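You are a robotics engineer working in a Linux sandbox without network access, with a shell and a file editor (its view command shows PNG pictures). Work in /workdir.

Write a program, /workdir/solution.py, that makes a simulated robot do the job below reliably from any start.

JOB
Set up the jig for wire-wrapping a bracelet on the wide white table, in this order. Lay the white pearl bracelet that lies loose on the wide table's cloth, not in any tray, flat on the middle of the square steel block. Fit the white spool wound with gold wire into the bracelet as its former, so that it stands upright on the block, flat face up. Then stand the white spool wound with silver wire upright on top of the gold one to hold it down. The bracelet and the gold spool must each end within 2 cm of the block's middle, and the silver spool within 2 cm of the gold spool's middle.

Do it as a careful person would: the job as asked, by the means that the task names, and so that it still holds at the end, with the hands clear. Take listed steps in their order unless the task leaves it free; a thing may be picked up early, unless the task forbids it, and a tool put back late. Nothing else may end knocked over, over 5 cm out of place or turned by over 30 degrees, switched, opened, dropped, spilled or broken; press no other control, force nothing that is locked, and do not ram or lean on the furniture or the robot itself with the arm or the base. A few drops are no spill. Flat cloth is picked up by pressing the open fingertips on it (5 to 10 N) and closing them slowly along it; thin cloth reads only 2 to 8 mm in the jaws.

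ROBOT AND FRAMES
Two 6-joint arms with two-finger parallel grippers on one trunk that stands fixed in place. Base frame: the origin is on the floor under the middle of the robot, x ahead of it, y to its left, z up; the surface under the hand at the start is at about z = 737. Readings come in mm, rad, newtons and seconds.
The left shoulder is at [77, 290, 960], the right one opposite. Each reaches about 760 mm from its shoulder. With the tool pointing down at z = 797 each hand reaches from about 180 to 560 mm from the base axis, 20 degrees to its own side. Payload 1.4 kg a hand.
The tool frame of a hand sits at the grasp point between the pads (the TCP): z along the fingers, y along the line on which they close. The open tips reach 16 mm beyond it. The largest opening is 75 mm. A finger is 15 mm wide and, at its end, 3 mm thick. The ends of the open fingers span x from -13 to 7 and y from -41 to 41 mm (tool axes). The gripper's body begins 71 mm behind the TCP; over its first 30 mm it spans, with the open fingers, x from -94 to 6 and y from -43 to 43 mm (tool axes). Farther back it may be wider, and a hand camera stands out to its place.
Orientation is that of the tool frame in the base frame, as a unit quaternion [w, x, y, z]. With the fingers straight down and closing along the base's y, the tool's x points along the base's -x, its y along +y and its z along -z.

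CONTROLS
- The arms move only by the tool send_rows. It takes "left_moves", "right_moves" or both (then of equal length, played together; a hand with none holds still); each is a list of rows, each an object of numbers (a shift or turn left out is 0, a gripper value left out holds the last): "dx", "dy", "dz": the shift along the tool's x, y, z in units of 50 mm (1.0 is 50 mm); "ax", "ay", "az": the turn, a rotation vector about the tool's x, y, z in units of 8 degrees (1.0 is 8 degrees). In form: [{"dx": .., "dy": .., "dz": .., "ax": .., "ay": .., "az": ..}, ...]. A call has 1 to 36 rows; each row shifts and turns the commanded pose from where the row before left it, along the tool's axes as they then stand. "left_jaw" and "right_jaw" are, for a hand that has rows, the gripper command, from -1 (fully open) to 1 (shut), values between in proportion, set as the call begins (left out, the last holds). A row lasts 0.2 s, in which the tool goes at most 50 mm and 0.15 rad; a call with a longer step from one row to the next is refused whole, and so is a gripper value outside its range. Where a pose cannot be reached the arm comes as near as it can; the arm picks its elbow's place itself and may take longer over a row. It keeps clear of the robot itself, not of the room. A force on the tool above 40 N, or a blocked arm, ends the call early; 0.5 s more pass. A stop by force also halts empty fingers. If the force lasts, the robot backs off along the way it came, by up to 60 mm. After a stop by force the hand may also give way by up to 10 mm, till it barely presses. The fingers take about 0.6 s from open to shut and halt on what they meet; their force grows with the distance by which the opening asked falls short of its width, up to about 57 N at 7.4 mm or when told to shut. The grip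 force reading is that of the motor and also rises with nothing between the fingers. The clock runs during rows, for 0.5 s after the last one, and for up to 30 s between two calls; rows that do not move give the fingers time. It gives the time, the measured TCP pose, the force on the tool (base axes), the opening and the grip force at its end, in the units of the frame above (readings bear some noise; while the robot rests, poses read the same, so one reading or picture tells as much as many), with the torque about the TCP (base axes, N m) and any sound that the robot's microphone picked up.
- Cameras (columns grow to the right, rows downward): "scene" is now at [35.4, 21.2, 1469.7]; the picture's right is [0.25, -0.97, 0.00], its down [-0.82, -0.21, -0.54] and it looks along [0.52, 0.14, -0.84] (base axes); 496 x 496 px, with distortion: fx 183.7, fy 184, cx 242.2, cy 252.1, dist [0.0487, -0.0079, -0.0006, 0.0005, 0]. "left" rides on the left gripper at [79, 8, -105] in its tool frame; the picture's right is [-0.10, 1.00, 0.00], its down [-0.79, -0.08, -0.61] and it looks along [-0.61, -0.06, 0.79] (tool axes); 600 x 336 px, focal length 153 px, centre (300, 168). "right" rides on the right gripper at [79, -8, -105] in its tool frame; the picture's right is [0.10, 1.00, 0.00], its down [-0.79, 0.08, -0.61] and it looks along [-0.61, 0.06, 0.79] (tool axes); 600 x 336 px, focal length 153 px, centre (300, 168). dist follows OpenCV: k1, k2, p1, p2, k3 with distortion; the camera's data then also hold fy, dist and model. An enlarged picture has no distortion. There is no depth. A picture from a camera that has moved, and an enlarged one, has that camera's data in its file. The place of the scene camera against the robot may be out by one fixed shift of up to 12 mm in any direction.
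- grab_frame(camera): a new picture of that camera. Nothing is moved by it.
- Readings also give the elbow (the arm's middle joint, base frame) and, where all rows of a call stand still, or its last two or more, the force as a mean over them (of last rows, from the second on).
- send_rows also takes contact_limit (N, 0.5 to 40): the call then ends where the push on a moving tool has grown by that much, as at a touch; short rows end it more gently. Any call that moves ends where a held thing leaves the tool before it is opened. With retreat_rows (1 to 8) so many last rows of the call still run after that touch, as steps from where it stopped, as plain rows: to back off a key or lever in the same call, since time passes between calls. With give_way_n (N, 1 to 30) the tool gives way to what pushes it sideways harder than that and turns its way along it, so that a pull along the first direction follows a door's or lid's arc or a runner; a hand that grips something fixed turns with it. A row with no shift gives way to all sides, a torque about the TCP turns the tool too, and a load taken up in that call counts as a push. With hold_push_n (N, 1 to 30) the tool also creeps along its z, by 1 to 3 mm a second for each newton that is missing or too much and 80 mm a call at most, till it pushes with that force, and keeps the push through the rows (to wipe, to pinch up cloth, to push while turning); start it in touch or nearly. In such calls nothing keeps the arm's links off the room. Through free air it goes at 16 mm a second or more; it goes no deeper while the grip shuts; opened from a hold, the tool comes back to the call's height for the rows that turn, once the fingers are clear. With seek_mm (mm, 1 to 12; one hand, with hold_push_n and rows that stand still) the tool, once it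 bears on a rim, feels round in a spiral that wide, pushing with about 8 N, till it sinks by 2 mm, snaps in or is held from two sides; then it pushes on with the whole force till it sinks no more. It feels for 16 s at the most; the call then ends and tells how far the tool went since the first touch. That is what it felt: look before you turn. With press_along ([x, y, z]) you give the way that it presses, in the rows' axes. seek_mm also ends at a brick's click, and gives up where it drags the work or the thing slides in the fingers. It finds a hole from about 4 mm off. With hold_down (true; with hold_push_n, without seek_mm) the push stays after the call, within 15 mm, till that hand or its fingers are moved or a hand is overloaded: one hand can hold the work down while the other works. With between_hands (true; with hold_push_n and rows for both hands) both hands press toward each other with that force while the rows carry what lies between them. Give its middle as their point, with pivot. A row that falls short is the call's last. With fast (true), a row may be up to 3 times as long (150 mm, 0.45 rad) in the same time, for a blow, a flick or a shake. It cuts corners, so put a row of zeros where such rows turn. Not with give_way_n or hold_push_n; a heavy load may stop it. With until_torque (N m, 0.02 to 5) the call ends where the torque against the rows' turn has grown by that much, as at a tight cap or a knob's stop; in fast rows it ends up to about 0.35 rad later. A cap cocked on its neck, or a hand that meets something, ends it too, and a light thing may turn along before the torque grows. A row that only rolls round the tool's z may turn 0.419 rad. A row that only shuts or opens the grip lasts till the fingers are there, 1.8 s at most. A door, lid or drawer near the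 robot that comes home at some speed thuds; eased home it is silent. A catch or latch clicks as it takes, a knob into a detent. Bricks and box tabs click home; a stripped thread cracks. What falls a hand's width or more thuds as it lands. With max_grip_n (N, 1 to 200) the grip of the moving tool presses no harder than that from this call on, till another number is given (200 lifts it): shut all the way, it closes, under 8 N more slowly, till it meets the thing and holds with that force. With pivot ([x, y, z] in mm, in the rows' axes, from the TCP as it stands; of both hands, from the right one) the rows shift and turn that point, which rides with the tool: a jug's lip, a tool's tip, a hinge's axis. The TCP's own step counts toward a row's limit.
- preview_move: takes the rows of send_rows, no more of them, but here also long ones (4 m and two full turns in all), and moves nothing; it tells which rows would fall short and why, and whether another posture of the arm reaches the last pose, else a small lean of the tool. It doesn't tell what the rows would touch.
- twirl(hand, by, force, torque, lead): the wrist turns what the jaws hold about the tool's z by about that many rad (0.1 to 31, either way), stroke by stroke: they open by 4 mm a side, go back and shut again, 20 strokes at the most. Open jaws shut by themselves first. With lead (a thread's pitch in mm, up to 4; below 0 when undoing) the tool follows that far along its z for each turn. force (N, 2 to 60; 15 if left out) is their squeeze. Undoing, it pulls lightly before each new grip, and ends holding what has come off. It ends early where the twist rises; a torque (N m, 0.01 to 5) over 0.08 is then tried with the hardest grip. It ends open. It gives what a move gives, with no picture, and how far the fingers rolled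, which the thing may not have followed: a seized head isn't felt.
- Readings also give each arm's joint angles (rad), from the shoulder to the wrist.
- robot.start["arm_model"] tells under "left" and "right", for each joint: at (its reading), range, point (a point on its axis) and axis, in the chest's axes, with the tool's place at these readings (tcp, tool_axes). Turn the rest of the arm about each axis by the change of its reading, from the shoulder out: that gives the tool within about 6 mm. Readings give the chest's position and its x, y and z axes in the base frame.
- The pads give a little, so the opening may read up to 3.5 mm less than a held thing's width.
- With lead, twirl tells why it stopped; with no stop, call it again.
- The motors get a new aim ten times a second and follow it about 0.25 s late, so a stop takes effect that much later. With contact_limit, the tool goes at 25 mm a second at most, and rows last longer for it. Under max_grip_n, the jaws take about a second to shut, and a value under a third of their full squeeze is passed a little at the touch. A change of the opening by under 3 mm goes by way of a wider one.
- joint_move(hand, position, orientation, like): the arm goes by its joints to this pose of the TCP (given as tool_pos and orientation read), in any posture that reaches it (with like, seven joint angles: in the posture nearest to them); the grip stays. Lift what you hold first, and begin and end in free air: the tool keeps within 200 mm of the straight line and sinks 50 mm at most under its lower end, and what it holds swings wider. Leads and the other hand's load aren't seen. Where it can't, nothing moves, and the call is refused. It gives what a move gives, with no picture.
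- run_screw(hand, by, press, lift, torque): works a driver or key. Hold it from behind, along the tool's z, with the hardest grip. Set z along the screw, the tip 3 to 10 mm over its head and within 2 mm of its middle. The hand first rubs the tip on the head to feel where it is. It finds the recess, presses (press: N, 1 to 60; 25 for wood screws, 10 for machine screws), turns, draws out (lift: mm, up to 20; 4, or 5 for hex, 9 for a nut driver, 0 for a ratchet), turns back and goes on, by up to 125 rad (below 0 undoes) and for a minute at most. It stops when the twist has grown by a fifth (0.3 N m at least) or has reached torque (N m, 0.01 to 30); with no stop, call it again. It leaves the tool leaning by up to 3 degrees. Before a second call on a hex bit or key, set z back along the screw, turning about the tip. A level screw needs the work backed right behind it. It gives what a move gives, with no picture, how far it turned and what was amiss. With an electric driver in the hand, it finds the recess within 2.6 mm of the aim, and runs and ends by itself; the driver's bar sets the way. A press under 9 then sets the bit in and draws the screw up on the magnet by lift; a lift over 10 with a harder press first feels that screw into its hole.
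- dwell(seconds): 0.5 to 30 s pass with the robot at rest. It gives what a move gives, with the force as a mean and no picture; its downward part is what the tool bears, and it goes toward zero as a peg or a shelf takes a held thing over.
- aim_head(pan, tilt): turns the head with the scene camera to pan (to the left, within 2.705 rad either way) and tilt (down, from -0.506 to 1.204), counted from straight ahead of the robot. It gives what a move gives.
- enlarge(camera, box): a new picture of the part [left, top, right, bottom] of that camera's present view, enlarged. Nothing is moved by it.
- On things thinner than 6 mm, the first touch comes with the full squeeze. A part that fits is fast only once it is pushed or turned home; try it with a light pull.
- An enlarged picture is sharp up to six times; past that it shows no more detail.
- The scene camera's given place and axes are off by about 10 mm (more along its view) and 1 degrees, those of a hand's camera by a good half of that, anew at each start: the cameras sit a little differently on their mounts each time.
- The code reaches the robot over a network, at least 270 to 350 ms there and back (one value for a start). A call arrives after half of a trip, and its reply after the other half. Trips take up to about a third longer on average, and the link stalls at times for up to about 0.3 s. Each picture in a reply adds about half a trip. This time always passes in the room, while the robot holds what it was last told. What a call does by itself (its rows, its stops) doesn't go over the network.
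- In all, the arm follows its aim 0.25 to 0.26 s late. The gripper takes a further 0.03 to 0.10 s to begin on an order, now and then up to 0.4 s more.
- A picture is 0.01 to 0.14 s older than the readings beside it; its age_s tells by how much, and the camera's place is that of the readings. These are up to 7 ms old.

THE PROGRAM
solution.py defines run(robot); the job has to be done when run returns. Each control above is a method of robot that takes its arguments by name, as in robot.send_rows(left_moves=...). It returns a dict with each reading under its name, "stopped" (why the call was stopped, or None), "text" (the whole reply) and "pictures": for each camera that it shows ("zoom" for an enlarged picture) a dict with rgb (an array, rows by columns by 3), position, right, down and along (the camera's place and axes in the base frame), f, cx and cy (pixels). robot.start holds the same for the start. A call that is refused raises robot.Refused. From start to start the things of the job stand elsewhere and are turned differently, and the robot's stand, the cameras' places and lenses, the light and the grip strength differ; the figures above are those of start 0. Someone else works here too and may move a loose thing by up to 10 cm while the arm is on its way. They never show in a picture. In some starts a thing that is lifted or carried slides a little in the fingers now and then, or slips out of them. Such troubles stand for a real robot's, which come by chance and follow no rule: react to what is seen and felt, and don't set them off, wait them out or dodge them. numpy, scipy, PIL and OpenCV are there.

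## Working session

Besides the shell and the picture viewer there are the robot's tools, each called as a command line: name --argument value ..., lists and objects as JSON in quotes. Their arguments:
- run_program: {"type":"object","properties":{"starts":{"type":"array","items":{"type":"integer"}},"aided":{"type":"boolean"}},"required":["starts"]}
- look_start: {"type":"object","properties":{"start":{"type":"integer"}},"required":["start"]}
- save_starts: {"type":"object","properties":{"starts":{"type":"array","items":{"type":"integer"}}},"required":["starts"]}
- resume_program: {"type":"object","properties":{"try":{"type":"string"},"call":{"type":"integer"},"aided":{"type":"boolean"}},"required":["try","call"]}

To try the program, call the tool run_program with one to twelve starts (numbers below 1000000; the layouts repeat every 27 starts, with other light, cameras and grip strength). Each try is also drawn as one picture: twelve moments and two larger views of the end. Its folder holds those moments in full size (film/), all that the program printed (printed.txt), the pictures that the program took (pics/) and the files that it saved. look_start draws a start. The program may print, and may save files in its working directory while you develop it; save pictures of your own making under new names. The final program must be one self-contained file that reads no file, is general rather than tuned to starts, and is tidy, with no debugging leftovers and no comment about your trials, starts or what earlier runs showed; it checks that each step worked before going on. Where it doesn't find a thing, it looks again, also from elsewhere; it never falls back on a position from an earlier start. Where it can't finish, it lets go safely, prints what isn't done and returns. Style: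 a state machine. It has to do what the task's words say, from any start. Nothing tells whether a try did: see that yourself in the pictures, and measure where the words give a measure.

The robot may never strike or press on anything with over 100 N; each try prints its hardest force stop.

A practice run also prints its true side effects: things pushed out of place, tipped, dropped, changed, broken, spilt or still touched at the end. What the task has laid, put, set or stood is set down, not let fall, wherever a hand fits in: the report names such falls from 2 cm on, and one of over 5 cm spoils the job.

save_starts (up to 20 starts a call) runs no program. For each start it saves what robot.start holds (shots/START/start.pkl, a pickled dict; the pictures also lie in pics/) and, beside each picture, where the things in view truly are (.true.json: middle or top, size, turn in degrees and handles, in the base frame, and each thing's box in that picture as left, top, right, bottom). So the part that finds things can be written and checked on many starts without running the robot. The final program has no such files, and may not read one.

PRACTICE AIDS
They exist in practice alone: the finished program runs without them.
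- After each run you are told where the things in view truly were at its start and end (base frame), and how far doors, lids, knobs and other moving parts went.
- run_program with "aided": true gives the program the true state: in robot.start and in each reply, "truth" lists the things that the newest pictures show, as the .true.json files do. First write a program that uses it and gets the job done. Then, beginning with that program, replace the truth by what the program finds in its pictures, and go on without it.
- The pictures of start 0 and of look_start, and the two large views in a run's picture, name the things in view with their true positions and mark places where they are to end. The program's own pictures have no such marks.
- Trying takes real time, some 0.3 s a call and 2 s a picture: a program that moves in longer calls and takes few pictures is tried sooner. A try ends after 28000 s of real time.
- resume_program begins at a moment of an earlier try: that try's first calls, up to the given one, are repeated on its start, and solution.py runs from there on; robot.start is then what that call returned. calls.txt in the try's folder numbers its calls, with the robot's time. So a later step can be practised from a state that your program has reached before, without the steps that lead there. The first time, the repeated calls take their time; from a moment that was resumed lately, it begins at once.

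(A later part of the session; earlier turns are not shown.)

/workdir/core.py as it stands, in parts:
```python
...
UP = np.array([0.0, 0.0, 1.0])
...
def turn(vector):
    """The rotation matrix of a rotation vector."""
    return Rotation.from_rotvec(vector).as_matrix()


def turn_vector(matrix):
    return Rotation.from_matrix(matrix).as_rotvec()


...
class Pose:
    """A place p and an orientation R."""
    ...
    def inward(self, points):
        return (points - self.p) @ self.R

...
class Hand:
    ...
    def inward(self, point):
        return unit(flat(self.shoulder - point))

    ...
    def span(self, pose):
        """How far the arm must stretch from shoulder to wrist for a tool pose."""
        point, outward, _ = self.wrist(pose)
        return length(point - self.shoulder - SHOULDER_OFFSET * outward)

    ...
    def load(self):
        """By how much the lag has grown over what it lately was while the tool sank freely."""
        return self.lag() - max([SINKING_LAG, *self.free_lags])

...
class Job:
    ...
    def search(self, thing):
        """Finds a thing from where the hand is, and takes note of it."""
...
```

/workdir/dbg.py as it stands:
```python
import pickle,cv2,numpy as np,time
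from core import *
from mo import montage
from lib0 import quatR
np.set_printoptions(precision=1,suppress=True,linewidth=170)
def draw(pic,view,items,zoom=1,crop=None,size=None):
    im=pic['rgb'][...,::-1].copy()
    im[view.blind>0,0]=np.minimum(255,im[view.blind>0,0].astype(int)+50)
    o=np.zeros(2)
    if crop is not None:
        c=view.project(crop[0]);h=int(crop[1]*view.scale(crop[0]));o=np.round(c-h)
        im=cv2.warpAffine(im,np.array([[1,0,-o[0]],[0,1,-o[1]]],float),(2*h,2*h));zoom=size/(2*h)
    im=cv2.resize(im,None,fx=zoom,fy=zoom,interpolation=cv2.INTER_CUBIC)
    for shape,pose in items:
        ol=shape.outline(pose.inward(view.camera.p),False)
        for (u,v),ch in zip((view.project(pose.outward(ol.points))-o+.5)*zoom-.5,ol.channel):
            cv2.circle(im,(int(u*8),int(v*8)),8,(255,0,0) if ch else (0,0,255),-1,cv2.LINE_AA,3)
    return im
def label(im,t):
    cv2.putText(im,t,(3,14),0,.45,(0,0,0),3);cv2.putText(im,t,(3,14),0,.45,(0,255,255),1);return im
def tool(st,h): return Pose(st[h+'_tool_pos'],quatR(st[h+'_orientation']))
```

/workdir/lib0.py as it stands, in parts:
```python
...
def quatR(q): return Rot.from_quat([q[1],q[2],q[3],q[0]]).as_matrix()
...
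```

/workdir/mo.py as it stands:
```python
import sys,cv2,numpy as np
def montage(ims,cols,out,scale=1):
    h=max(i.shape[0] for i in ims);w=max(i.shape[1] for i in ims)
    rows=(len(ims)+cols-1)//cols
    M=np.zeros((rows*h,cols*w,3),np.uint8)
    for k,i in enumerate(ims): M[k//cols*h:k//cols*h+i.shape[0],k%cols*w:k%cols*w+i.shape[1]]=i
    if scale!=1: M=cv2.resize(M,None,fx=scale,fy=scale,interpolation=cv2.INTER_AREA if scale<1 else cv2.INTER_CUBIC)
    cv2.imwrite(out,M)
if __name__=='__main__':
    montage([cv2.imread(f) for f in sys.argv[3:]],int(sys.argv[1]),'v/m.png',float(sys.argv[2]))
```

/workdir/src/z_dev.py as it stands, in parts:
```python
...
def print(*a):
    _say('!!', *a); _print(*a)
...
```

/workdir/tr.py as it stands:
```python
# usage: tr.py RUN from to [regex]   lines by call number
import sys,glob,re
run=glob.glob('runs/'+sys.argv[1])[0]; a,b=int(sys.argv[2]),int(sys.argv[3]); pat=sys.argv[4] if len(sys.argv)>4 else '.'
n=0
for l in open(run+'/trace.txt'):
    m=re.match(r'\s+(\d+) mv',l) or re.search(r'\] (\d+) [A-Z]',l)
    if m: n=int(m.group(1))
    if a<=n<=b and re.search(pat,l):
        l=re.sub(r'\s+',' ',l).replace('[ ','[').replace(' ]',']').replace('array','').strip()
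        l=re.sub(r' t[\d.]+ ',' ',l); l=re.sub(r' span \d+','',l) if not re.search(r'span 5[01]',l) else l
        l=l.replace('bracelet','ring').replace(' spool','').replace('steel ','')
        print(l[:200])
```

```bash
cd /workdir && python3 - <<'EOF'
import pickle,numpy as np
np.set_printoptions(precision=2,suppress=True,linewidth=170)
for r in (10,12,16):
  L=pickle.load(open(f'runs/022_start{r}/log.pkl','rb'))
  for i,e in enumerate(L):
    if e['call']=='joint_move':
        h=e['args']['hand']; print(r,e['n'],h,np.array(e['args']['position']),'before',L[i-1]['r'][h+'_tool_pos'],'after',e['r'][h+'_tool_pos'],e['r'][h+'_orientation'],e['r']['text'].split('\n')[0][:200])
EOF
python3 tr.py 022_start10 590 640 'mv|!!|==' | cut -c1-140; python3 tr.py 022_start16 436 450 'mv|!!|==' | cut -c1-140
```

```text
10 621 right [ 329.9 -399.9 1000.1] before [328.5, -398.6, 993.5] after [329.6, -398.9, 999.1] [0.001, 0.001, 1.0, 0.003] t: 760.4
10 911 right [ 329.9 -399.9 1000.1] before [327.5, -398.7, 990.4] after [329.1, -399.7, 1001.6] [0.007, 0.001, 1.0, 0.002] t: 1113.8
12 98 left [329.9 400.  999.8] before [328.6, 400.6, 1001.0] after [330.1, 400.0, 1000.6] [-0.003, -0.001, 1.0, 0.002] t: 127.5
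16 170 left [ 330.   399.9 1000. ] before [329.9, 398.8, 999.7] after [329.9, 398.7, 999.6] [0.004, -0.003, 1.0, -0.002] t: 221.7
16 449 right [ 330.  -400.1 1000. ] before [330.1, -401.9, 997.8] after [330.3, -401.4, 997.8] [-0.005, 0.002, 1.0, 0.001] t: 584.6
590 mv r p [558.3 21.1 813.4] d [1.7 1.8 0.4] lag [5.7 5.6 13.7] F [-1.0, -0.3, 3.1] w 54.3 17.3 span 512
591 mv r p [557.5 20.6 813.2] d [-0.8 -0.5 -0.2] lag [5.6 5.5 15.5] F [-16.6, -9.7, 1.7] w 54.3 17.6 span 512
593 mv r p [558. 20.9 813.6] d [0.6 1. 0.6] lag [0. 0. 0.] F [-5.4, -2.1, -0.1] w 54.3 17.2 span 512 stopped in row 2 (right hand): the forc
!! ease_in: the right arm stopped: stopped in row 2 (right hand): the force on the tool passed its limit at 40 N (the readings are from afte
== recover gold
594 mv r p [558.8 21.6 815.2] d [0.8 0.7 1.6] lag [0.8 0.7 1.6] F [-0.5, 0.4, 0.8] w 54.3 17.4 span 512
== put_aside gold
595 mv r p [550.2 15.7 819.6] d [-8.6 -5.9 4.4] lag [-2.8 -2. -9.9] F [10.3, 8.1, -0.8] w 54.3 17.1 span 509
596 mv r p [549.1 14.8 829.8] d [-1.1 -0.9 10.2] lag [-2.2 -1.8 -10.6] F [-3.9, -1.0, -3.5] w 54.3 18.2 span 509
597 mv r p [396.7 -39.8 830.9] d [-152.4 -54.6 1.1] lag [1. -0.8 -2.] F [6.6, 3.0, -1.5] w 54.3 17.6
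598 mv r p [394.8 -40.3 807.8] d [-1.9 -0.5 -23.1] lag [0.2 -1.8 4.3] F [-1.9, -2.5, -0.1] w 54.3 17.5
599 mv r p [395.1 -39.7 801.2] d [0.3 0.6 -6.6] lag [0.3 -1.8 4.] F [-3.1, -2.5, 1.2] w 54.3 17.7
600 mv r p [395.5 -39.4 800.4] d [0.4 0.3 -0.8] lag [0.7 -1.6 4.3] F [-1.8, -2.0, 0.3] w 54.3 17.7
601 mv r p [395.4 -38.9 799.4] d [-0.1 0.5 -1.] lag [1. -0.9 4.4] F [-2.6, -2.2, 0.7] w 54.3 17.5
602 mv r p [394.7 -39.1 797.5] d [-0.7 -0.2 -1.9] lag [0.7 -0.3 3.7] F [0.9, -0.6, -0.2] w 54.3 16.9
603 mv r p [394.1 -40.1 794.8] d [-0.6 -1. -2.7] lag [0.8 -0.7 3.3] F [-4.9, -4.9, 0.7] w 54.3 18.1
604 mv r p [394.1 -39.8 794.] d [0. 0.3 -0.8] lag [1.6 0.2 4.9] F [-1.1, -1.6, 0.3] w 54.3 17.3
605 mv r p [392.7 -40.6 790.8] d [-1.4 -0.8 -3.2] lag [1. -0. 4.] F [-0.8, -2.0, 0.6] w 54.3 17.7
606 mv r p [392.8 -40.8 789.4] d [0.1 -0.2 -1.4] lag [1.9 0.4 5.] F [0.0, -0.3, 1.1] w 54.3 16.9
607 mv r p [391.2 -41.7 785.7] d [-1.6 -0.9 -3.7] lag [1.2 0.2 3.7] F [-1.7, -1.7, -0.4] w 54.3 17.4
608 mv r p [389.5 -42.7 782.5] d [-1.7 -1. -3.2] lag [0.3 -0.2 2.8] F [-3.0, -2.0, 1.1] w 54.3 17.4
609 mv r p [390. -42.5 781.9] d [0.5 0.2 -0.6] lag [1.6 0.7 4.6] F [0.3, 0.0, 0.5] w 54.3 17.1
610 mv r p [389.3 -42.8 781.] d [-0.7 -0.3 -0.9] lag [1.8 1. 6.1] F [-1.6, -1.5, 0.9] w 54.3 17.6
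611 mv r p [389.4 -43. 780.7] d [0.1 -0.2 -0.3] lag [2.8 1.5 8.1] F [-0.9, -1.5, 3.4] w 54.3 17.8
== release gold
612 mv r p [389.2 -43.3 781.4] d [-0.2 -0.3 0.7] lag [-0.2 -0.3 0.7] F [-1.2, -0.8, 0.2] w 54.3 17.2
613 mv r p [389.4 -43.2 781.5] d [0.2 0.1 0.1] lag [0. -0.2 0.8] F [1.6, 1.3, 0.2] w 74.7 0.1
614 mv r p [387.6 -45.4 831.] d [-1.8 -2.2 49.5] lag [-1.8 -2.4 -5.5] F [-1.5, -1.1, -1.9] w 74.7 0.1
== revisit gold
615 mv r p [387.9 -45.3 851.6] d [0.3 0.1 20.6] lag [-1.5 -2.3 -5.3] F [0.4, 1.0, -2.2] w 74.7 0.1
616 mv r p [537.3 9.6 863.] d [149.4 54.9 11.4] lag [1.8 3.2 6.1] F [-11.6, -7.7, -1.8] w 74.7 0.2
== inspect gold
618 mv r p [515.4 -4.6 877.5] d [-19.8 -12.3 17.5] lag [0.9 2.6 0.6] F [5.3, 3.8, 0.6] w 74.7 0.1
!! inspect: the ring is not as it should be
== survey gold
620 mv r p [328.5 -398.6 993.5] d [-186.7 -393.4 116.3] lag [-1.4 1.3 -6.6] F [-1.3, 1.7, -3.1] w 74.7 0.1
== approach ring
628 mv l p [525.2 54.8 869.3] d [195.8 -344.7 -130.5] lag [3.5 4.9 2.2] F [-6.2, 3.6, 0.6] w 75.0 0.1
== descend ring
630 mv l p [531.1 35.7 814.] d [6. -18.6 -55.2] lag [2.7 2.3 3.3] F [-4.8, 4.4, 0.0] w 25.5 0.1 span 503
632 mv l p [532.4 35. 811.8] d [1.6 -0.4 -2.] lag [4. 1.6 1.2] F [-1.0, 1.8, 0.4] w 25.5 0.1 span 501
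633 mv l p [533.6 35. 800.5] d [1.2 0. -11.3] lag [4.1 2.4 3.] F [-4.2, 3.1, 1.5] w 25.5 0.1 span 501
634 mv l p [533.1 34.3 798.4] d [-0.5 -0.7 -2.1] lag [3.9 3. 3.4] F [-3.5, 2.5, 0.7] w 25.5 0.1 span 501
635 mv l p [533.1 34.3 796.4] d [0. 0. -2.] lag [3.9 3.7 2.5] F [-5.3, 5.6, 1.7] w 25.5 0.0 span 501
636 mv l p [532.8 33.9 795.2] d [-0.3 -0.4 -1.2] lag [3.6 3.9 2.4] F [-5.6, 5.3, 0.6] w 25.5 0.0 span 501
638 mv l p [535.1 32.5 790.1] d [2.5 -0.8 -5.] lag [5.1 2.7 2.5] F [1.9, -1.8, 1.5] w 25.5 0.0 span 501
639 mv l p [534.7 32.7 789.8] d [-0.4 0.2 -0.3] lag [6.4 2.8 3.4] F [-0.4, 0.9, 0.9] w 25.5 0.1 span 501
640 mv l p [531.4 33.6 786.7] d [-3.3 0.9 -3.1] lag [4.4 3.7 1.6] F [-2.9, 2.5, 0.8] w 25.5 0.0 span 501
437 mv r p [416.8 -86.5 843.1] d [0. -0. 10.6] lag [0. 0. 0.] F [0.6, 0.6, -1.7] w 26.0 0.0 span 503
!! survey: the right arm stopped: out of reach
== recover ring
438 mv r p [416.8 -86.5 843.2] d [0. 0. 0.1] lag [0. 0. 0.1] F [0.7, -0.1, -2.3] w 26.0 0.1 span 503
== revisit ring
== survey ring
439 mv r p [417.2 -87.2 856.3] d [0.4 -0.7 13.1] lag [0. 0. 0.] F [7.1, 5.5, -0.3] w 26.0 0.1 span 501
!! survey: the right arm stopped: out of reach
== recover ring
440 mv r p [416.9 -86.9 856.1] d [-0.3 0.3 -0.2] lag [-0.3 0.3 -0.2] F [2.9, 3.1, -1.4] w 26.0 0.1 span 501
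== revisit ring
== survey ring
441 mv r p [414.2 -88.3 862.7] d [-2.7 -1.4 6.6] lag [0. 0. 0.] F [-0.9, -1.1, -1.3] w 26.0 0.1
!! survey: the right arm stopped: out of reach
== recover ring
442 mv r p [414.4 -88.4 862.8] d [0.2 -0.1 0.1] lag [0.2 -0.1 0.1] F [2.3, 1.2, -1.0] w 26.0 0.1
== revisit ring
== survey ring
443 mv r p [413.8 -88.7 865.3] d [-0.6 -0.3 2.5] lag [0. 0. 0.] F [-0.3, 0.1, -1.3] w 26.0 0.0
!! survey: the right arm stopped: out of reach
== recover ring
444 mv r p [413.8 -88.6 865.4] d [0. 0.1 0.1] lag [0. 0.1 0.1] F [3.1, 2.0, -1.5] w 26.0 0.1
== revisit ring
== survey ring
445 mv r p [412.9 -88.9 870.4] d [-0.9 -0.3 5.] lag [0. 0. 0.] F [5.0, 2.3, -0.1] w 26.0 0.1
!! survey: the right arm stopped: out of reach
== recover ring
446 mv r p [412.8 -89. 870.4] d [-0.1 -0.1 0.] lag [-0.1 -0.1 0.] F [4.5, 2.6, -0.6] w 26.0 0.0
== revisit ring
== survey ring
447 mv r p [412.3 -89.8 874.2] d [-0.5 -0.8 3.8] lag [-0.6 -0.9 -0.8] F [10.3, 6.7, 0.1] w 26.0 0.2 span 500
448 mv r p [330.1 -401.9 997.8] d [-82.2 -312.1 123.6] lag [0.1 -1.8 -2.2] F [0.4, 0.1, -2.1] w 26.0 0.0
== approach gold
```

```bash
cd /workdir && python3 - <<'EOF'
import pickle,numpy as np
np.set_printoptions(precision=2,suppress=True,linewidth=170)
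L=pickle.load(open('runs/022_start16/log.pkl','rb'))
for e in L[430:448]:
    if e['call']=='send_rows': print(e['n'],np.array(e['r']['right_joint angles']),[l[-130:] for l in e['r']['text'].split('\n') if 'reach' in l])
L=pickle.load(open('runs/022_start10/log.pkl','rb'))
for e in L[582:596]+L[878:886]:
    if e['call']=='send_rows': print(e['n'],np.array(e['r']['right_joint angles']),e['r']['right_force'],[l[-130:] for l in e['r']['text'].split('\n') if 'reach' in l or 'stop' in l])
EOF
python3 tr.py 022_start10 872 900 'mv|!!|==' | cut -c1-140;  python3 tr.py 022_start10 1150 1175 'mv|!!|==' | cut -c1-140; python3 tr.py 022_start10 1325 1382 'mv|!!|==' | cut -c1-140
```

```text
431 [ 0.55  1.16  0.    0.86  1.32  1.58 -0.09] []
432 [ 0.55  1.16  0.    0.85  1.33  1.58 -0.09] []
433 [ 0.55  1.16  0.    0.85  1.32  1.58 -0.08] []
434 [ 0.55  1.16  0.    0.85  1.33  1.58 -0.08] []
435 [ 0.55  1.14  0.    0.73  1.5   1.58 -0.08] []
437 [ 0.55  1.13  0.    0.7   1.53  1.58 -0.08] ['of reach, approached as far as the arm can: row 2 (row 2: joint 4 at its end (1 is at the shoulder); short by 10.0 mm and 0.0 rad)']
438 [ 0.55  1.13  0.    0.7   1.53  1.58 -0.08] []
439 [ 0.55  1.08  0.    0.73  1.52  1.58 -0.09] ['of reach, approached as far as the arm can: row 2 (row 2: joint 4 at its end (1 is at the shoulder); short by 12.0 mm and 0.0 rad)']
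440 [ 0.55  1.08  0.    0.73  1.52  1.58 -0.08] []
441 [ 0.55  1.06  0.    0.76  1.52  1.58 -0.08] ['of reach, approached as far as the arm can: row 2 (row 2: joint 4 at its end (1 is at the shoulder); short by 11.0 mm and 0.0 rad)']
442 [ 0.55  1.06  0.    0.75  1.52  1.58 -0.08] []
443 [ 0.55  1.05  0.    0.75  1.53  1.58 -0.09] [' of reach, approached as far as the arm can: row 1 (row 1: joint 4 at its end (1 is at the shoulder); short by 9.0 mm and 0.0 rad)']
444 [ 0.55  1.05  0.    0.75  1.53  1.58 -0.09] []
445 [ 0.55  1.03  0.    0.77  1.52  1.58 -0.08] [' of reach, approached as far as the arm can: row 1 (row 1: joint 4 at its end (1 is at the shoulder); short by 7.0 mm and 0.0 rad)']
446 [ 0.55  1.03  0.    0.77  1.52  1.58 -0.08] []
447 [ 0.55  1.02  0.    0.78  1.53  1.58 -0.08] []
448 [-0.31  0.23  0.    1.49  1.42  1.57 -0.31] []
583 [0.57 1.24 0.   0.56 0.87 1.55 0.  ] [-7.9, -4.2, 1.1] []
585 [ 0.57  1.25  0.    0.48  0.88  1.54 -0.05] [-10.8, -6.4, 1.7] []
587 [ 0.57  1.28  0.    0.49  0.91  1.54 -0.05] [9.2, 7.1, 2.9] []
588 [ 0.57  1.26  0.    0.5   0.9   1.54 -0.06] [-21.6, -13.5, -0.3] []
590 [ 0.57  1.28  0.    0.48  0.92  1.54 -0.06] [-1.0, -0.3, 3.1] []
591 [ 0.57  1.27  0.    0.51  0.91  1.54 -0.06] [-16.6, -9.7, 1.7] []
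593 [ 0.57  1.28  0.    0.49  0.91  1.54 -0.06] [-5.4, -2.1, -0.1] ['stops so far: 1, the hardest at 40 N', ' the force on the tool passed its limit at 40 N (the readings are from after the stop); the commanded pose is now the measured one']
594 [ 0.57  1.27  0.    0.49  0.91  1.54 -0.06] [-0.5, 0.4, 0.8] ['stops so far: 1, the hardest at 40 N']
595 [ 0.57  1.23  0.    0.55  0.92  1.54 -0.06] [10.3, 8.1, -0.8] ['stops so far: 1, the hardest at 40 N']
596 [ 0.57  1.21  0.    0.56  0.93  1.54 -0.06] [-3.9, -1.0, -3.5] ['stops so far: 1, the hardest at 40 N']
879 [0.57 1.26 0.   0.54 0.96 1.57 0.07] [-12.1, -8.2, -0.2] ['stops so far: 1, the hardest at 40 N']
880 [0.57 1.27 0.   0.48 0.97 1.57 0.07] [-10.0, -6.4, 3.1] ['stops so far: 1, the hardest at 40 N']
882 [0.57 1.28 0.   0.5  0.98 1.57 0.07] [-13.8, -8.9, -0.9] ['stops so far: 2, the hardest at 40 N', ' the force on the tool passed its limit at 40 N (the readings are from after the stop); the commanded pose is now the measured one']
883 [0.57 1.28 0.   0.5  0.97 1.57 0.07] [-8.8, -5.8, -1.8] ['stops so far: 2, the hardest at 40 N']
884 [0.57 1.19 0.   0.59 0.97 1.57 0.07] [10.3, 6.3, -0.5] ['stops so far: 2, the hardest at 40 N']
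885 [0.65 0.47 0.   1.87 0.39 1.56 0.01] [4.6, 2.9, -1.0] ['stops so far: 2, the hardest at 40 N']
886 [0.66 0.52 0.   1.9  0.36 1.55 0.01] [-2.3, -2.4, -0.5] ['stops so far: 2, the hardest at 40 N']
873 mv r p [542.2 12.5 806.9] d [-0.1 1.6 -3.3] lag [3. 2. 2.2] F [9.0, 5.2, 3.1] w 54.5 17.3 span 508
874 mv r p [540.6 11.4 805.5] d [-1.6 -1.1 -1.4] lag [2.2 1.4 2.8] F [-8.2, -5.1, -1.2] w 54.2 16.7 span 508
875 mv r p [540.5 11.2 805.2] d [-0.1 -0.2 -0.3] lag [2.8 1.7 4.5] F [-7.7, -4.1, -0.1] w 54.2 16.8 span 508
== centre gold
877 mv r p [539.8 10.8 804.8] d [-0.6 0.1 0.] lag [2.7 1.7 6.5] F [-13.3, -9.1, 0.4] w 54.2 16.8 span 508
879 mv r p [540.7 13.4 805.7] d [1.4 3. 0.5] lag [4.1 0. 7.4] F [-12.1, -8.2, -0.2] w 54.2 16.9 span 510
880 mv r p [546.7 17.5 812.5] d [6. 4.1 6.8] lag [10.7 4.5 16.6] F [-10.0, -6.4, 3.1] w 54.2 16.9 span 510
!! centre: the ring is no longer where it was seen
== recover gold
882 mv r p [542.9 13.5 806.8] d [-4.7 -4.3 -7.5] lag [0. 0. 0.] F [-13.8, -8.9, -0.9] w 54.2 16.5 span 512 stopped in row 2 (right hand): th
!! recover: the right arm stopped: stopped in row 2 (right hand): the force on the tool passed its limit at 40 N (the readings are from afte
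== recover gold
883 mv r p [543. 13.5 807.2] d [0.1 0. 0.4] lag [0.1 0. 0.4] F [-8.8, -5.8, -1.8] w 54.2 17.5 span 512
== put_aside gold
884 mv r p [537. 9.7 826.2] d [-6. -3.8 19.] lag [0.8 0.6 -0.9] F [10.3, 6.3, -0.5] w 54.2 17.1 span 508
885 mv r p [387.1 -47.6 831.2] d [-149.9 -57.3 5.] lag [6.3 2.2 -0.] F [4.6, 2.9, -1.0] w 54.2 16.7
886 mv r p [378.1 -51.6 806.4] d [-9. -4. -24.8] lag [3.4 -0.1 3.5] F [-2.3, -2.4, -0.5] w 54.2 16.9
887 mv r p [377.9 -51.3 800.] d [-0.2 0.3 -6.4] lag [1.4 -1. 3.6] F [-2.5, -3.0, 0.4] w 54.2 16.7
888 mv r p [380.9 -49.2 800.3] d [3. 2.1 0.3] lag [2.3 0.1 4.6] F [-3.4, -2.0, 0.9] w 54.2 16.4
889 mv r p [381.8 -48.9 799.3] d [0.9 0.3 -1.] lag [4.1 1.5 4.9] F [-2.7, -2.4, -0.4] w 54.2 16.6
890 mv r p [380.8 -49.7 798.6] d [-1. -0.8 -0.7] lag [5. 2. 5.6] F [-2.6, -1.8, 0.9] w 54.2 16.6
891 mv r p [381. -50.1 798.5] d [0.2 -0.4 -0.1] lag [5.9 2.2 6.7] F [-0.9, -0.1, 1.4] w 54.2 16.9
892 mv r p [379.9 -50.1 797.3] d [-1.1 0. -1.2] lag [5.8 2.3 6.7] F [-1.0, 0.4, 1.5] w 54.2 17.1
893 mv r p [377.1 -52. 793.1] d [-2.8 -1.9 -4.2] lag [3.9 1.1 4.9] F [-2.0, -3.8, 0.2] w 54.2 16.1
894 mv r p [376.8 -52. 791.2] d [-0.3 0. -1.9] lag [4.4 1.8 5.3] F [-0.5, -1.3, 1.0] w 54.2 15.7
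895 mv r p [376.2 -52.6 788.8] d [-0.6 -0.6 -2.4] lag [4.7 1.8 5.3] F [-1.4, -1.5, 1.9] w 54.2 16.4
896 mv r p [374.1 -53.9 784.2] d [-2.1 -1.3 -4.6] lag [3.5 1.2 3.1] F [-2.4, -2.0, -0.4] w 54.2 17.1
897 mv r p [375.2 -52.8 784.5] d [1.1 1.1 0.3] lag [5.5 3. 5.7] F [0.9, 0.4, 1.4] w 54.2 16.6
898 mv r p [374.4 -53.5 782.5] d [-0.8 -0.7 -2.] lag [5.6 3. 6.1] F [-0.9, -0.6, 1.1] w 54.2 16.5
899 mv r p [374.4 -53.6 782.2] d [0. -0.1 -0.3] lag [6.5 3.6 8.2] F [-2.1, -1.0, 2.5] w 54.2 17.2
900 mv r p [374.5 -53.5 781.8] d [0.1 0.1 -0.4] lag [7.6 4.5 10.1] F [-2.9, -2.9, 3.7] w 54.2 16.6
== release gold
1150 mv r p [537.3 20.7 876.9] d [0.9 -0.5 74.1] lag [7.6 3.5 19.1] F [-4.9, -2.5, -1.8] w 26.0 0.0 span 508
== inspect ring
1152 mv r p [513.2 7.4 888.9] d [-24.4 -13.5 11.8] lag [4.3 4.1 11.1] F [13.2, 5.4, 0.5] w 26.0 0.1
== survey ring
1154 mv r p [335.9 -398. 992.2] d [-179.8 -406.5 100.8] lag [6. 1.9 -7.9] F [3.2, -0.5, 1.2] w 26.0 0.2
== approach gold
1161 mv r p [412.8 -40.9 891.1] d [76.9 357.1 -101.1] lag [4.1 3.5 15.5] F [-4.0, -2.6, 0.2] w 74.7 0.1
== descend gold
1163 mv r p [430.1 -21.2 838.4] d [17.5 20.1 -52.7] lag [11.8 7.5 19.7] F [-1.1, -0.5, 2.0] w 74.7 0.0
1165 mv r p [425.8 -22.9 835.9] d [-4.3 -1.2 -2.2] lag [8.7 6.7 16.1] F [-3.9, -3.5, -0.1] w 74.7 0.0
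1166 mv r p [415.3 -29.3 806.1] d [-10.5 -6.4 -29.8] lag [12.3 8.4 16.4] F [-1.5, -1.3, 0.7] w 74.7 0.1
1167 mv r p [411. -31.9 800.9] d [-4.3 -2.6 -5.2] lag [12. 7.9 15.8] F [-2.7, -1.9, 1.2] w 74.7 0.1
1168 mv r p [410.9 -31.5 798.8] d [-0.1 0.4 -2.1] lag [11.5 7.6 14.8] F [-4.0, -3.1, 1.0] w 74.7 0.1
1170 mv r p [410.1 -31.4 784.7] d [-0.7 0.8 -14.1] lag [11.6 8.4 16.] F [-1.8, -0.7, 1.7] w 74.7 0.1
1171 mv r p [411.1 -31.4 782.] d [1. 0. -2.7] lag [12.4 9.7 15.2] F [1.7, 2.6, 0.3] w 74.7 0.0
1172 mv r p [411.4 -31.7 781.] d [0.3 -0.3 -1.] lag [13.5 10.7 15.4] F [-1.6, -0.9, 1.1] w 74.7 0.0
== grasp gold
1174 mv r p [411.4 -31.8 780.7] d [-0.1 0.3 -0.6] lag [13.5 10.6 15.1] F [-1.5, -1.3, 1.9] w 54.7 16.0
== lift gold
1325 mv r p [536.6 51.7 797.3] d [1.7 1.3 -0.2] lag [13.5 13.4 30.5] F [4.1, 2.9, 1.9] w 8.3 37.8
== release ring
1326 mv r p [540. 55.2 801.2] d [3.4 3.5 3.9] lag [3.4 3.5 3.9] F [1.8, 0.8, -2.9] w 8.3 37.3
1327 mv r p [543.2 57.1 808.9] d [3.2 1.9 7.7] lag [6.6 5.4 11.6] F [-0.4, -1.6, -2.2] w 25.7 0.1
1328 mv r p [542.9 57.2 888.] d [-0.3 0.1 79.1] lag [6.3 5.5 24.1] F [-2.3, -1.7, -1.5] w 25.7 0.0 span 510
== inspect ring
== survey ring
1330 mv r p [329.7 -396.8 989.9] d [-213.4 -453.4 101.7] lag [-0.2 3.1 -10.2] F [-1.3, 1.0, -2.4] w 25.7 0.0
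== approach gold
1337 mv r p [414.1 -43.8 889.7] d [84.4 353. -100.2] lag [3.6 1.3 12.6] F [-3.1, -2.7, 1.1] w 75.0 0.1
== descend gold
1339 mv r p [427.2 -24.8 838.8] d [13.4 19.7 -50.6] lag [9.8 7.4 19.9] F [0.6, -1.1, 2.1] w 75.0 0.0
1341 mv r p [424.2 -28.2 835.] d [-3.1 -2.8 -3.6] lag [8.1 4.9 15.1] F [-3.0, -2.1, 0.0] w 75.0 0.0
1342 mv r p [414.7 -32.6 807.9] d [-9.5 -4.4 -27.1] lag [11.4 7.4 15.4] F [-2.1, -2.1, 1.1] w 75.0 0.0
1343 mv r p [412.2 -34.1 804.1] d [-2.5 -1.5 -3.8] lag [12.6 8.7 16.4] F [1.1, -0.9, 0.2] w 75.0 0.0
1344 mv r p [410.1 -35.7 801.3] d [-2.1 -1.6 -2.8] lag [11.6 8.3 15.1] F [-1.9, -2.2, 1.2] w 75.0 0.1
1345 mv r p [409.7 -36.1 799.1] d [-0.4 -0.4 -2.2] lag [10.1 7.6 13.9] F [-3.4, -2.8, 0.5] w 75.0 0.2
1346 mv r p [410.7 -36.4 798.8] d [1. -0.3 -0.3] lag [9.3 6.2 13.4] F [-3.6, -2.6, 1.0] w 75.0 0.1
1347 mv r p [411.6 -34.9 799.2] d [0.9 1.5 0.4] lag [9.4 6.3 13.6] F [-1.7, -2.2, 1.0] w 75.0 0.1
1349 mv r p [412.6 -34. 787.1] d [1. 1.4 -11.9] lag [12. 7.7 15.2] F [-1.8, -1.3, 1.4] w 75.0 0.2
1350 mv r p [412. -34.6 784.4] d [-0.6 -0.6 -2.7] lag [13.9 8.8 15.2] F [-1.0, -0.6, 1.5] w 75.0 0.1
1351 mv r p [409.5 -35.8 782.6] d [-2.5 -1.2 -1.8] lag [13.2 8.8 14.7] F [-1.6, -2.0, 0.4] w 75.0 0.0
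1352 mv r p [409.2 -36.3 780.8] d [-0.3 -0.5 -1.8] lag [12.2 8.2 13.9] F [-3.1, -2.2, 0.5] w 75.0 0.0
1353 mv r p [410. -36.2 780.9] d [0.8 0.1 0.1] lag [11.6 7.4 13.9] F [-2.1, -2.0, 1.2] w 75.0 0.0
== grasp gold
1355 mv r p [411.5 -35.9 781.] d [1.4 0.6 0.1] lag [13.1 7.7 14.] F [-0.6, -1.1, 1.1] w 54.9 17.6
== lift gold
1357 mv r p [404.6 -41. 807.2] d [-6.6 -4.4 26.4] lag [6.2 2.6 0.2] F [-0.2, -0.6, -2.5] w 54.9 17.7
1358 mv r p [403.9 -41.3 821.4] d [-0.7 -0.3 14.2] lag [5.5 2.3 -0.1] F [0.4, -0.4, -3.3] w 54.9 17.8
== carry gold
1360 mv r p [492.2 2.8 839.5] d [88.4 44.5 18.2] lag [6. 5.2 16.1] F [-5.5, -3.8, -0.9] w 54.9 17.2
1361 mv r p [557.8 37.4 850.8] d [65.6 34.6 11.3] lag [7.2 11. 25.4] F [-11.6, -8.6, -1.8] w 54.9 17.2 span 507
== align gold
1365 mv r p [555.8 22.7 830.4] d [0.6 -12.2 -18.8] lag [6.6 10.5 23.6] F [-8.2, -4.8, -0.5] w 54.9 16.9 span 510
1367 mv r p [567.3 29.2 825.9] d [11.8 7.2 -4.5] lag [5.3 9.7 21.2] F [-3.0, -1.7, -0.8] w 54.9 17.1 span 510
1368 mv r p [569.8 28.7 828.] d [2.5 -0.5 2.1] lag [6.1 8.6 22.7] F [-8.7, -5.0, -0.7] w 54.9 17.5 span 510
1369 mv r p [568.6 28.6 822.4] d [-1.2 -0.1 -5.6] lag [5.9 7.6 18.3] F [7.3, 2.3, 0.4] w 54.9 17.2 span 510
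1370 mv r p [570.7 30.6 828.1] d [2.1 2. 5.7] lag [7.4 8.4 23.6] F [-2.6, -1.2, -0.4] w 54.9 17.4 span 510
1371 mv r p [568. 29.5 818.7] d [-2.7 -1.1 -9.4] lag [6.6 8.3 15.9] F [2.6, 1.4, -1.2] w 54.9 16.8 span 510
1372 mv r p [572.1 31.5 830.8] d [4.1 2. 12.1] lag [9.5 10. 27.7] F [-8.4, -4.7, -0.8] w 54.9 17.3 span 510
1373 mv r p [566.3 27.2 816.7] d [-5.8 -4.3 -14.1] lag [6.9 7.5 15.7] F [11.2, 7.5, 0.0] w 54.9 16.9 span 510
1374 mv r p [568.4 29.2 818.2] d [2.1 2. 1.5] lag [6.1 6.9 16.1] F [2.5, 1.7, -0.1] w 54.9 17.3 span 510
1375 mv r p [569. 29.3 817.] d [0.6 0.1 -1.2] lag [5.8 6.4 14.5] F [8.3, 6.1, -0.5] w 54.9 17.2 span 510
1377 mv r p [568.4 29.1 816.9] d [-0.5 0.4 0.3] lag [6.3 6.8 14.8] F [8.0, 5.9, 0.8] w 54.9 17.6 span 510
1378 mv r p [568.5 29.3 821.8] d [0.1 0.2 4.9] lag [7. 7.9 20.] F [6.1, 4.7, -0.5] w 54.9 17.1 span 510
1379 mv r p [566.1 27.4 819.4] d [-2.4 -1.9 -2.4] lag [5.3 7.2 18.] F [-1.8, -0.4, -1.0] w 54.9 17.4 span 510
1380 mv r p [567. 27.9 821.1] d [0.9 0.5 1.7] lag [4.5 7. 19.2] F [-3.5, -1.3, -0.4] w 54.9 16.4 span 510
== hook gold
```

```bash
cd /workdir && cat > t_drift.py <<'EOF'
import pickle,sys,glob
from dbg import *
run=glob.glob('runs/'+sys.argv[1])[0]; h=sys.argv[2]
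L=pickle.load(open(run+'/log.pkl','rb')); st=pickle.load(open(run+'/start.pkl','rb'))
C=tool(st,h); out=[]
for e in L:
    a=e['args']; r=e['r']
    if e['call']=='send_rows' and h+'_moves' in a:
        for row in a[h+'_moves']:
            g=lambda ks:np.array([row.get(k,0.) for k in ks])
            C=Pose(C.p+C.R@g(('dx','dy','dz'))*50,C.R@turn(np.radians(g(('ax','ay','az'))*8)))
        P=tool(r,h)
        if r['stopped'] or 'out of reach' in r['text']: C=P; print(e['n'],'STOP')
        if P.p[2]>970: print(e['n'],'home',P.p-C.p,np.degrees(turn_vector(P.R@C.R.T)),len(a[h+'_moves']))
        extra=[l for l in r['text'].split('\n') if not l.startswith(('left_','right_','chest','head','t:','force stops')) and 'allow a turn' not in l and 'stops so far' not in l]
        if extra: print(e['n'],extra)
    if e['call']=='joint_move' and a['hand']==h:
        C=Pose(a['position'],quatR(a['orientation'])); P=tool(r,h); print(e['n'],'JM',P.p-C.p,np.degrees(turn_vector(P.R@C.R.T)))
EOF
python3 t_drift.py 022_start10 right | cut -c1-250; python3 t_drift.py 022_start12 left | cut -c1-250;  python3 t_drift.py 022_start16 left | cut -c1-250
```

```text
2 home [-1.8  0.   1.6] [-0.3 -0.3  0.1] 10
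450 home [3.6 3.  0.7] [-0.1 -0.3  0.2] 16
510 home [ 3.2  2.6 -4.9] [0.2 0.5 0.1] 13
593 STOP
593 ['stopped in row 2 (right hand): the force on the tool passed its limit at 40 N (the readings are from after the stop); the commanded pose is now the measured one']
620 home [-1.4  1.3 -6.6] [ 0.8  0.1 -0.3] 13
621 JM [-0.3  1.  -1. ] [ 0.3 -0.1 -0.1]
746 home [ 1.8  2.  -5.1] [ 0.3  0.9 -0.1] 13
882 STOP
882 ['stopped in row 2 (right hand): the force on the tool passed its limit at 40 N (the readings are from after the stop); the commanded pose is now the measured one']
910 home [-2.4  1.2 -9.7] [ 1.3 -0.7  0. ] 13
911 JM [-0.8  0.2  1.5] [ 0.2 -0.8 -0.1]
972 home [ 2.2  0.3 -2. ] [ 0.3  0.  -0. ] 14
1042 home [ 2.3  0.6 -8.2] [ 2.3 -2.7  0.2] 13
1088 home [-1.7 -0.7 -5.5] [ 2.1 -3.6  0.3] 11
1154 home [ 6.   1.9 -7.9] [ 2.2 -3.1  0.1] 16
1206 home [-0.2 -0.2 -7.6] [ 2.4 -2.8  0.3] 13
1267 home [ 1.3  1.3 -7.5] [ 1.9 -3.3  0.5] 13
1330 home [ -0.2   3.1 -10.2] [ 2.2 -2.3  0.7] 14
1488 home [  1.5   3.  -12.1] [ 2.3 -2.8  0.7] 13
1545 home [  2.4  -1.  -10. ] [ 2.2 -2.9  0.9] 13
1 home [ 0.9 -0.6  1. ] [ 0.3 -0.2  0.2] 8
88 STOP
88 ['stopped in row 5 (left hand): the held thing left the tool; the commanded pose is now the measured one']
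97 home [-1.3  0.6  1.2] [0.5 0.7 0.1] 12
98 JM [0.2 0.  0.8] [0.2 0.3 0.1]
157 home [-0.6  0.1 -1.4] [-0.1 -0.1  0.3] 12
214 home [ 0.9 -3.7 -5.1] [-0.3  0.3 -0.1] 12
1 home [-1.   1.   0.3] [ 0.5 -0.2  0.1] 9
128 home [-0.4 -0.7  0.5] [-0.3 -0.2  0.2] 13
160 STOP
160 ['stopped in row 6 (left hand): the held thing left the tool; the commanded pose is now the measured one']
169 home [-0.1 -1.1 -0.3] [-0.2 -0.5  0.3] 13
170 JM [-0.1 -1.2 -0.4] [-0.2 -0.5  0.3]
218 home [-2.5  0.7  1.5] [ 0.2 -0.2  0.1] 12
269 home [-3.4 -0.5 -1.5] [ 0.  -0.5  0.2] 12
327 home [-1.9  0.2 -1.2] [-0.5 -0.1  0.3] 12
370 home [-2.9  0.3  0.4] [-0.3 -0.6  0.5] 10
381 home [-0.8 -2.4 -0.6] [-0.2 -0.3  0.5] 13
535 home [-1.5 -1.4 -0.8] [-0.3 -0.3  0.5] 13
547 home [ 2.1  0.3 -0.7] [0.1 0.1 0.3] 8
553 home [ 3.2 -0.8 -2.6] [-0.   0.2  0. ] 10
554 home [ 0.3  0.2 -0.2] [-0.  0.  0.] 2
555 home [ 2.4  0.4 -2.2] [-0.   0.3  0.1] 2
567 home [-1.8 -0.7  1.2] [-0.  -0.1  0.1] 8
573 home [ 2.2  1.3 -0.6] [-0.   0.1  0.1] 10
574 home [-0.   0.2 -0.1] [0.  0.  0.1] 2
575 home [ 1.7  0.8 -1.2] [-0.   0.2  0.1] 2
587 home [-2.6 -0.5 -1.7] [ 0.2 -0.3  0.3] 8
593 home [ 1.3  1.8 -1.9] [-0.1  0.   0.3] 10
594 home [-0.5  1.   0.4] [-0.  0.  0.] 2
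595 home [ 0.4  1.7 -1.4] [-0.1  0.2  0.2] 2
607 home [-0.4 -1.   0.7] [0.1 0.  0. ] 8
613 home [ 0.5  2.8 -3.3] [-0.1  0.3  0.3] 10
614 home [-0.5  1.2 -0.2] [-0.  0.  0.] 2
615 home [-0.4  2.4 -3.4] [-0.2  0.5  0.2] 2
627 home [-0.2  0.4  0.4] [-0.  -0.2  0.5] 8
633 home [-2.   0.7  0.4] [ 0.1 -0.2 -0.2] 11
645 home [-2.   0.9  0.4] [-0.1 -0.1 -0. ] 8
651 home [ 2.4  2.4 -2. ] [-0.3  0.5  0.3] 10
652 home [-0.2  0.3 -0.1] [-0.   0.1 -0. ] 2
653 home [ 1.6  1.4 -2.4] [-0.3  0.6 -0.1] 2
```

```bash
cd /workdir && cat >> t_drift.py <<'EOF'
EOF
python3 - <<'EOF'
import pickle,sys,glob
from dbg import *
run='runs/022_start10'; h='right'
L=pickle.load(open(run+'/log.pkl','rb')); st=pickle.load(open(run+'/start.pkl','rb'))
class R: start=st
H=Hand(R,h)
C=tool(st,h)
for e in L:
    a=e['args']; r=e['r']
    if e['call']=='send_rows' and h+'_moves' in a:
        mx=0
        for row in a[h+'_moves']:
            g=lambda ks:np.array([row.get(k,0.) for k in ks])
            C=Pose(C.p+C.R@g(('dx','dy','dz'))*50,C.R@turn(np.radians(g(('ax','ay','az'))*8))); mx=max(mx,H.span(C))
        P=tool(r,h)
        if r['stopped'] or 'out of reach' in r['text']: C=P
        if 1008<e['n']<1043 or 876<e['n']<886: 
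            out=-H.inward(P.p); lat=np.cross(UP,out)
            print(e['n'],len(a[h+'_moves']),P.p,'lag',np.array([(P.p-C.p)@out,(P.p-C.p)[2]]),'pitch %.1f'%np.degrees(turn_vector(P.R@C.R.T)@lat),'span %.1f %.1f %.1f'%(H.span(C),mx,H.span(P)),r[h+'_joint angles'][1:5])
    if e['call']=='joint_move' and a['hand']==h: C=Pose(a['position'],quatR(a['orientation']))
EOF
```

```text
877 2 [539.8  10.8 804.8] lag [3.2 6.5] pitch -0.9 span 508.4 508.4 508.7 [1.241, 0.0, 0.578, 0.937]
879 3 [540.7  13.4 805.7] lag [3.4 7.4] pitch -0.9 span 510.3 510.3 510.9 [1.26, 0.0, 0.538, 0.956]
880 2 [546.7  17.5 812.5] lag [11.4 16.6] pitch -2.7 span 510.3 510.3 512.9 [1.274, 0.0, 0.483, 0.969]
882 2 [542.9  13.5 806.8] lag [0. 0.] pitch 0.0 span 512.3 512.0 512.3 [1.276, 0.0, 0.499, 0.976]
883 2 [543.   13.5 807.2] lag [0.1 0.4] pitch -0.1 span 512.3 512.3 512.0 [1.276, 0.0, 0.501, 0.974]
884 4 [537.    9.7 826.2] lag [ 1.  -0.9] pitch -0.1 span 508.3 510.9 508.6 [1.194, 0.0, 0.586, 0.969]
885 10 [387.1 -47.6 831.2] lag [ 6.3 -0. ] pitch -0.9 span 351.8 490.5 353.8 [0.468, 0.0, 1.869, 0.391]
1009 2 [564.8  28.4 815.4] lag [-2.2 -6.5] pitch 0.9 span 510.2 510.2 510.5 [1.251, 0.0, 0.548, 0.831]
1010 2 [566.8  29.9 822.6] lag [-1.   0.2] pitch 0.3 span 510.2 510.2 510.6 [1.244, 0.0, 0.536, 0.834]
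1011 2 [564.6  28.8 814.4] lag [-2.1 -7.5] pitch 0.6 span 510.2 510.2 509.3 [1.246, 0.0, 0.56, 0.82]
1012 2 [566.3  30.8 821.6] lag [-0.7 -0.7] pitch 0.3 span 510.2 510.2 510.5 [1.244, 0.0, 0.541, 0.833]
1013 2 [565.3  28.5 817.6] lag [-1.5 -4.2] pitch 0.5 span 510.2 510.2 510.2 [1.244, 0.0, 0.555, 0.827]
1014 2 [568.   30.5 825. ] lag [1.1 2.9] pitch -0.3 span 510.2 510.2 510.7 [1.243, 0.0, 0.531, 0.836]
1015 2 [564.1  28.7 816.8] lag [-0.4 -4.4] pitch 0.4 span 510.2 510.2 510.8 [1.257, 0.0, 0.529, 0.848]
1016 2 [564.2  28.6 816.7] lag [-2.1 -5.1] pitch 0.8 span 510.2 510.2 510.7 [1.251, 0.0, 0.541, 0.84]
1018 2 [564.8  29.3 815.7] lag [-3.  -6.7] pitch 0.9 span 510.2 510.2 509.9 [1.25, 0.0, 0.55, 0.826]
1021 3 [560.8  26.5 813.5] lag [-1.3 -6.6] pitch 0.4 span 510.2 510.2 509.4 [1.244, 0.0, 0.562, 0.84]
1023 4 [559.4  25.9 812.4] lag [-0.2  1.5] pitch -0.2 span 510.2 510.2 509.2 [1.241, 0.0, 0.572, 0.838]
1024 2 [559.4  26.2 812.6] lag [0.8 3.7] pitch -0.3 span 510.2 510.2 510.5 [1.251, 0.0, 0.548, 0.855]
1026 2 [559.8  26.6 812.5] lag [1.3 3.6] pitch -0.7 span 510.9 510.9 510.1 [1.258, 0.0, 0.536, 0.859]
1028 2 [560.   26.8 812.7] lag [1.5 3.8] pitch -0.7 span 511.9 511.9 511.3 [1.272, 0.0, 0.506, 0.88]
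1029 2 [559.4  26.7 810.4] lag [1.7 1.7] pitch -0.5 span 511.9 511.9 511.9 [1.278, 0.0, 0.503, 0.883]
1030 2 [558.4  26.  811.9] lag [1.3 5.2] pitch -0.6 span 511.9 511.9 511.7 [1.272, 0.0, 0.508, 0.887]
1032 2 [560.1  28.3 809.8] lag [4.6 5.5] pitch -1.4 span 511.9 511.9 511.6 [1.283, 0.0, 0.497, 0.88]
1033 2 [558.7  26.5 807.1] lag [3.1 5.2] pitch -1.0 span 511.9 511.9 511.7 [1.286, 0.0, 0.496, 0.885]
1034 2 [566.7  31.4 824.3] lag [13.2 24.8] pitch -4.1 span 511.9 511.9 511.9 [1.264, 0.0, 0.489, 0.867]
1036 2 [564.6  30.9 819.5] lag [ 6.9 11.1] pitch -2.2 span 511.9 511.9 511.4 [1.262, 0.0, 0.51, 0.857]
1037 4 [565.4  30.7 820.9] lag [ 7.5 12.5] pitch -2.6 span 511.9 511.9 510.5 [1.248, 0.0, 0.532, 0.841]
1038 6 [551.9  22.5 894.2] lag [ 9.7 18.3] pitch -3.8 span 509.7 510.7 508.6 [1.072, 0.0, 0.595, 0.934]
1040 3 [526.3   5.5 908.6] lag [ 3.9 12.7] pitch -2.6 span 492.4 500.9 489.6 [0.881, 0.0, 0.885, 0.853]
1042 13 [ 332.2 -399.3  991.9] lag [ 2.  -8.2] pitch -1.8 span 417.6 475.7 408.9 [0.197, 0.0, 1.553, 1.358]
```

```bash
cd /workdir && cat > fails.py <<'EOF'
# call numbers of the last picture before each '!!' about seeing
import sys,glob,re,pickle
for run in sorted(glob.glob('runs/'+sys.argv[1]),key=lambda r:int(r.split('start')[-1])):
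    L=pickle.load(open(run+'/log.pkl','rb')); n=0
    for l in open(run+'/trace.txt'):
        m=re.match(r'\s+(\d+) mv',l) or re.search(r'\] (\d+) [A-Z]',l)
        if m: n=max(n,int(m.group(1)))
        if l.startswith('!!') and re.search('see|seen',l):
            k=n
            while k<len(L) and L[k]['call']=='enlarge': k+=1
            e=L[k-1]; b={}
            for f in e['fits']: b[f[0][:2]]=max(b.get(f[0][:2],(0,0)),(round(f[4],2),round(f[5],2)))
            print(run[5:],k,l.strip()[3:70],b)
EOF
python3 fails.py '022*'
```

```text
022_start10 169 align: the bracelet is no longer where it was seen {'Sp': (0.66, 0.88), 'Br': (0.16, 0.51)}
022_start10 484 align: the bracelet is no longer where it was seen {'Sp': (0.64, 0.89), 'Br': (0.21, 0.35)}
022_start10 721 align: the bracelet is no longer where it was seen {'Sp': (0.63, 0.88), 'Br': (0.2, 0.2)}
022_start10 881 centre: the bracelet is no longer where it was seen {'Sp': (0.59, 0.88), 'Br': (0.18, 0.31)}
022_start10 1521 carry: the right hand does not see the bracelet {'Br': (0.19, 0.31)}
022_start11 69 descend: the gold spool is no longer where it was seen {'Sp': (0.08, 1.0)}
022_start14 69 descend: the gold spool is no longer where it was seen {'Sp': (0.05, 1.0)}
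022_start15 241 carry: the left hand does not see the bracelet {'Br': (0.1, 0.69)}
022_start16 379 approach: the left hand does not see the gold spool {'Sp': (0.22, 1.0)}
022_start16 630 approach: the left hand does not see the silver spool {'Sp': (0.55, 0.91)}
```

```bash
cd /workdir && python3 show.py '022_start10' 2 1.0 169 484 721 881 1520 1521 && cp v/m.png v/m1.png && python3 show.py '022_start15' 2 1.0 240 241 140 260 && python3 tr.py 022_start10 160 170 | cut -c1-150;  python3 tr.py 022_start10 476 485 | cut -c1-150
```

```text
held [8.3 -0. 30.1] lean [-2.6 -3.8] 160 Sp0.64/0.8
track ring [554.1 25.5 759.2] lean [0.4 3.9] 160 Sp0.64/0.8 Br0.65/0.6
G out 0.8 lat -0.1 h 6.7 lean 4.5 -0.4 lag 14 0 17 ring 565.4
held [8.1 -0.1 30.4] lean [-2.7 -3.8] 161 Sp0.63/0.9
track ring [554.1 25.6 759.2] lean [0.4 4.] 161 Sp0.63/0.9 Br0.65/0.6
G out 1.1 lat 0.0 h 6.6 lean 4.6 -0.5 lag 14 0 17 ring 565.3
== unhook gold
162 mv l p [553.1 29.1 794.3] d [-1.1 1.7 -2.7] lag [-1.1 1.7 -2.7] F [-5.9, 3.6, -0.4] w 54.5 16.2 span 513
163 mv l p [547.8 32. 806.6] d [-5.3 2.9 12.3] lag [-1.1 1.7 -6.6] F [-9.9, 5.2, -2.1] w 54.5 16.8 span 510
== align gold
held [8.6 -0.1 29.8] lean [-2.2 -2.8] 164 Sp0.66/0.9
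track ring [540.7 33.2 761.7] lean [-0. 3.5] 164 Br0.15/0.5 Br0.60/0.6 Br0.16/0.4 Br0.18/0.4 Br0.17/0.6
G out 6.0 lat -0.1 h 15.1 lean 2.9 -0.5 lag -3 -1 -6 ring 550.0
165 mv l p [541.9 35.4 809.6] d [-4.8 3.2 2.2] lag [-2.8 3.3 -3.9] F [-8.7, 4.6, -1.6] w 54.5 16.4
held [8.7 -0.1 29.7] lean [-4.5 -7.6] 166 Sp0.65/0.9
track ring [538.6 34.4 768.9] lean [-0.9 2.2] 166 Sp0.65/0.9 Br0.63/0.6
G out 7.5 lat -0.2 h 12.7 lean 7.1 -0.1 lag -3 -1 -1 ring 547.5
167 mv l p [543.7 34. 813.9] d [1. -0.3 1.8] lag [0.6 1. 0.9] F [-7.8, 3.7, 0.0] w 54.5 16.6
168 mv l p [540.4 35.7 812.9] d [-3.3 1.7 -1.] lag [0.1 1.6 0.6] F [-7.0, 4.3, -1.4] w 54.5 16.7
held [8.8 -0.1 29.6] lean [-3.5 -6.] 169 Sp0.66/0.9
!! align: the ring is no longer where it was seen
== recover gold
170 mv l p [541. 36.5 813.1] d [0.3 1.1 -0.2] lag [0.3 1.1 -0.2] F [-4.3, 2.3, -0.8] w 54.5 15.8
== put_aside gold
held [9.5 -0. 30.8] lean [-0.2 -0.1] 476 Sp0.67/0.9
== lift gold
477 mv r p [400.3 -33.5 810.8] d [-4.5 -3.5 27.9] lag [-2.3 -3.2 -9.6] F [0.6, -1.0, -3.3] w 54.2 16.7
478 mv r p [400.1 -33.9 823.] d [-0.2 -0.4 12.2] lag [-2.5 -3.6 -10.5] F [0.1, -1.1, -3.6] w 54.2 16.6
held [10.2 -0. 30.] lean [-1.7 2.] 479 Sp0.61/0.9
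== carry gold
480 mv r p [475.5 -8.7 826.] d [75.3 25.4 3.1] lag [-3.2 -1.6 0.] F [-5.0, -2.3, 0.1] w 54.2 16.7
481 mv r p [569.6 29.9 847.7] d [94.1 38.6 21.7] lag [6.7 7.2 19.7] F [-11.9, -7.7, 0.6] w 54.2 16.7 span 506
held [10.2 -0.1 30.4] lean [5. -8.7] 482 Sp0.63/0.9
search ring [570.4 31.4 784.5] lean [4.2 -5.9] 483 Br0.73/0.5 Br0.68/0.5 Br0.20/0.5 Br0.08/0.8 mount [-3.1 0.9 2.9]
== align gold
held [10.7 -0.1 29.9] lean [3.5 -6.] 484 Sp0.64/0.9
!! align: the ring is no longer where it was seen
== recover gold
485 mv r p [559.5 23.5 824.] d [-3.1 -1. -10.3] lag [-3.1 -1. -10.3] F [8.6, 5.1, -0.8] w 54.2 16.4 span 505
== put_aside gold
```

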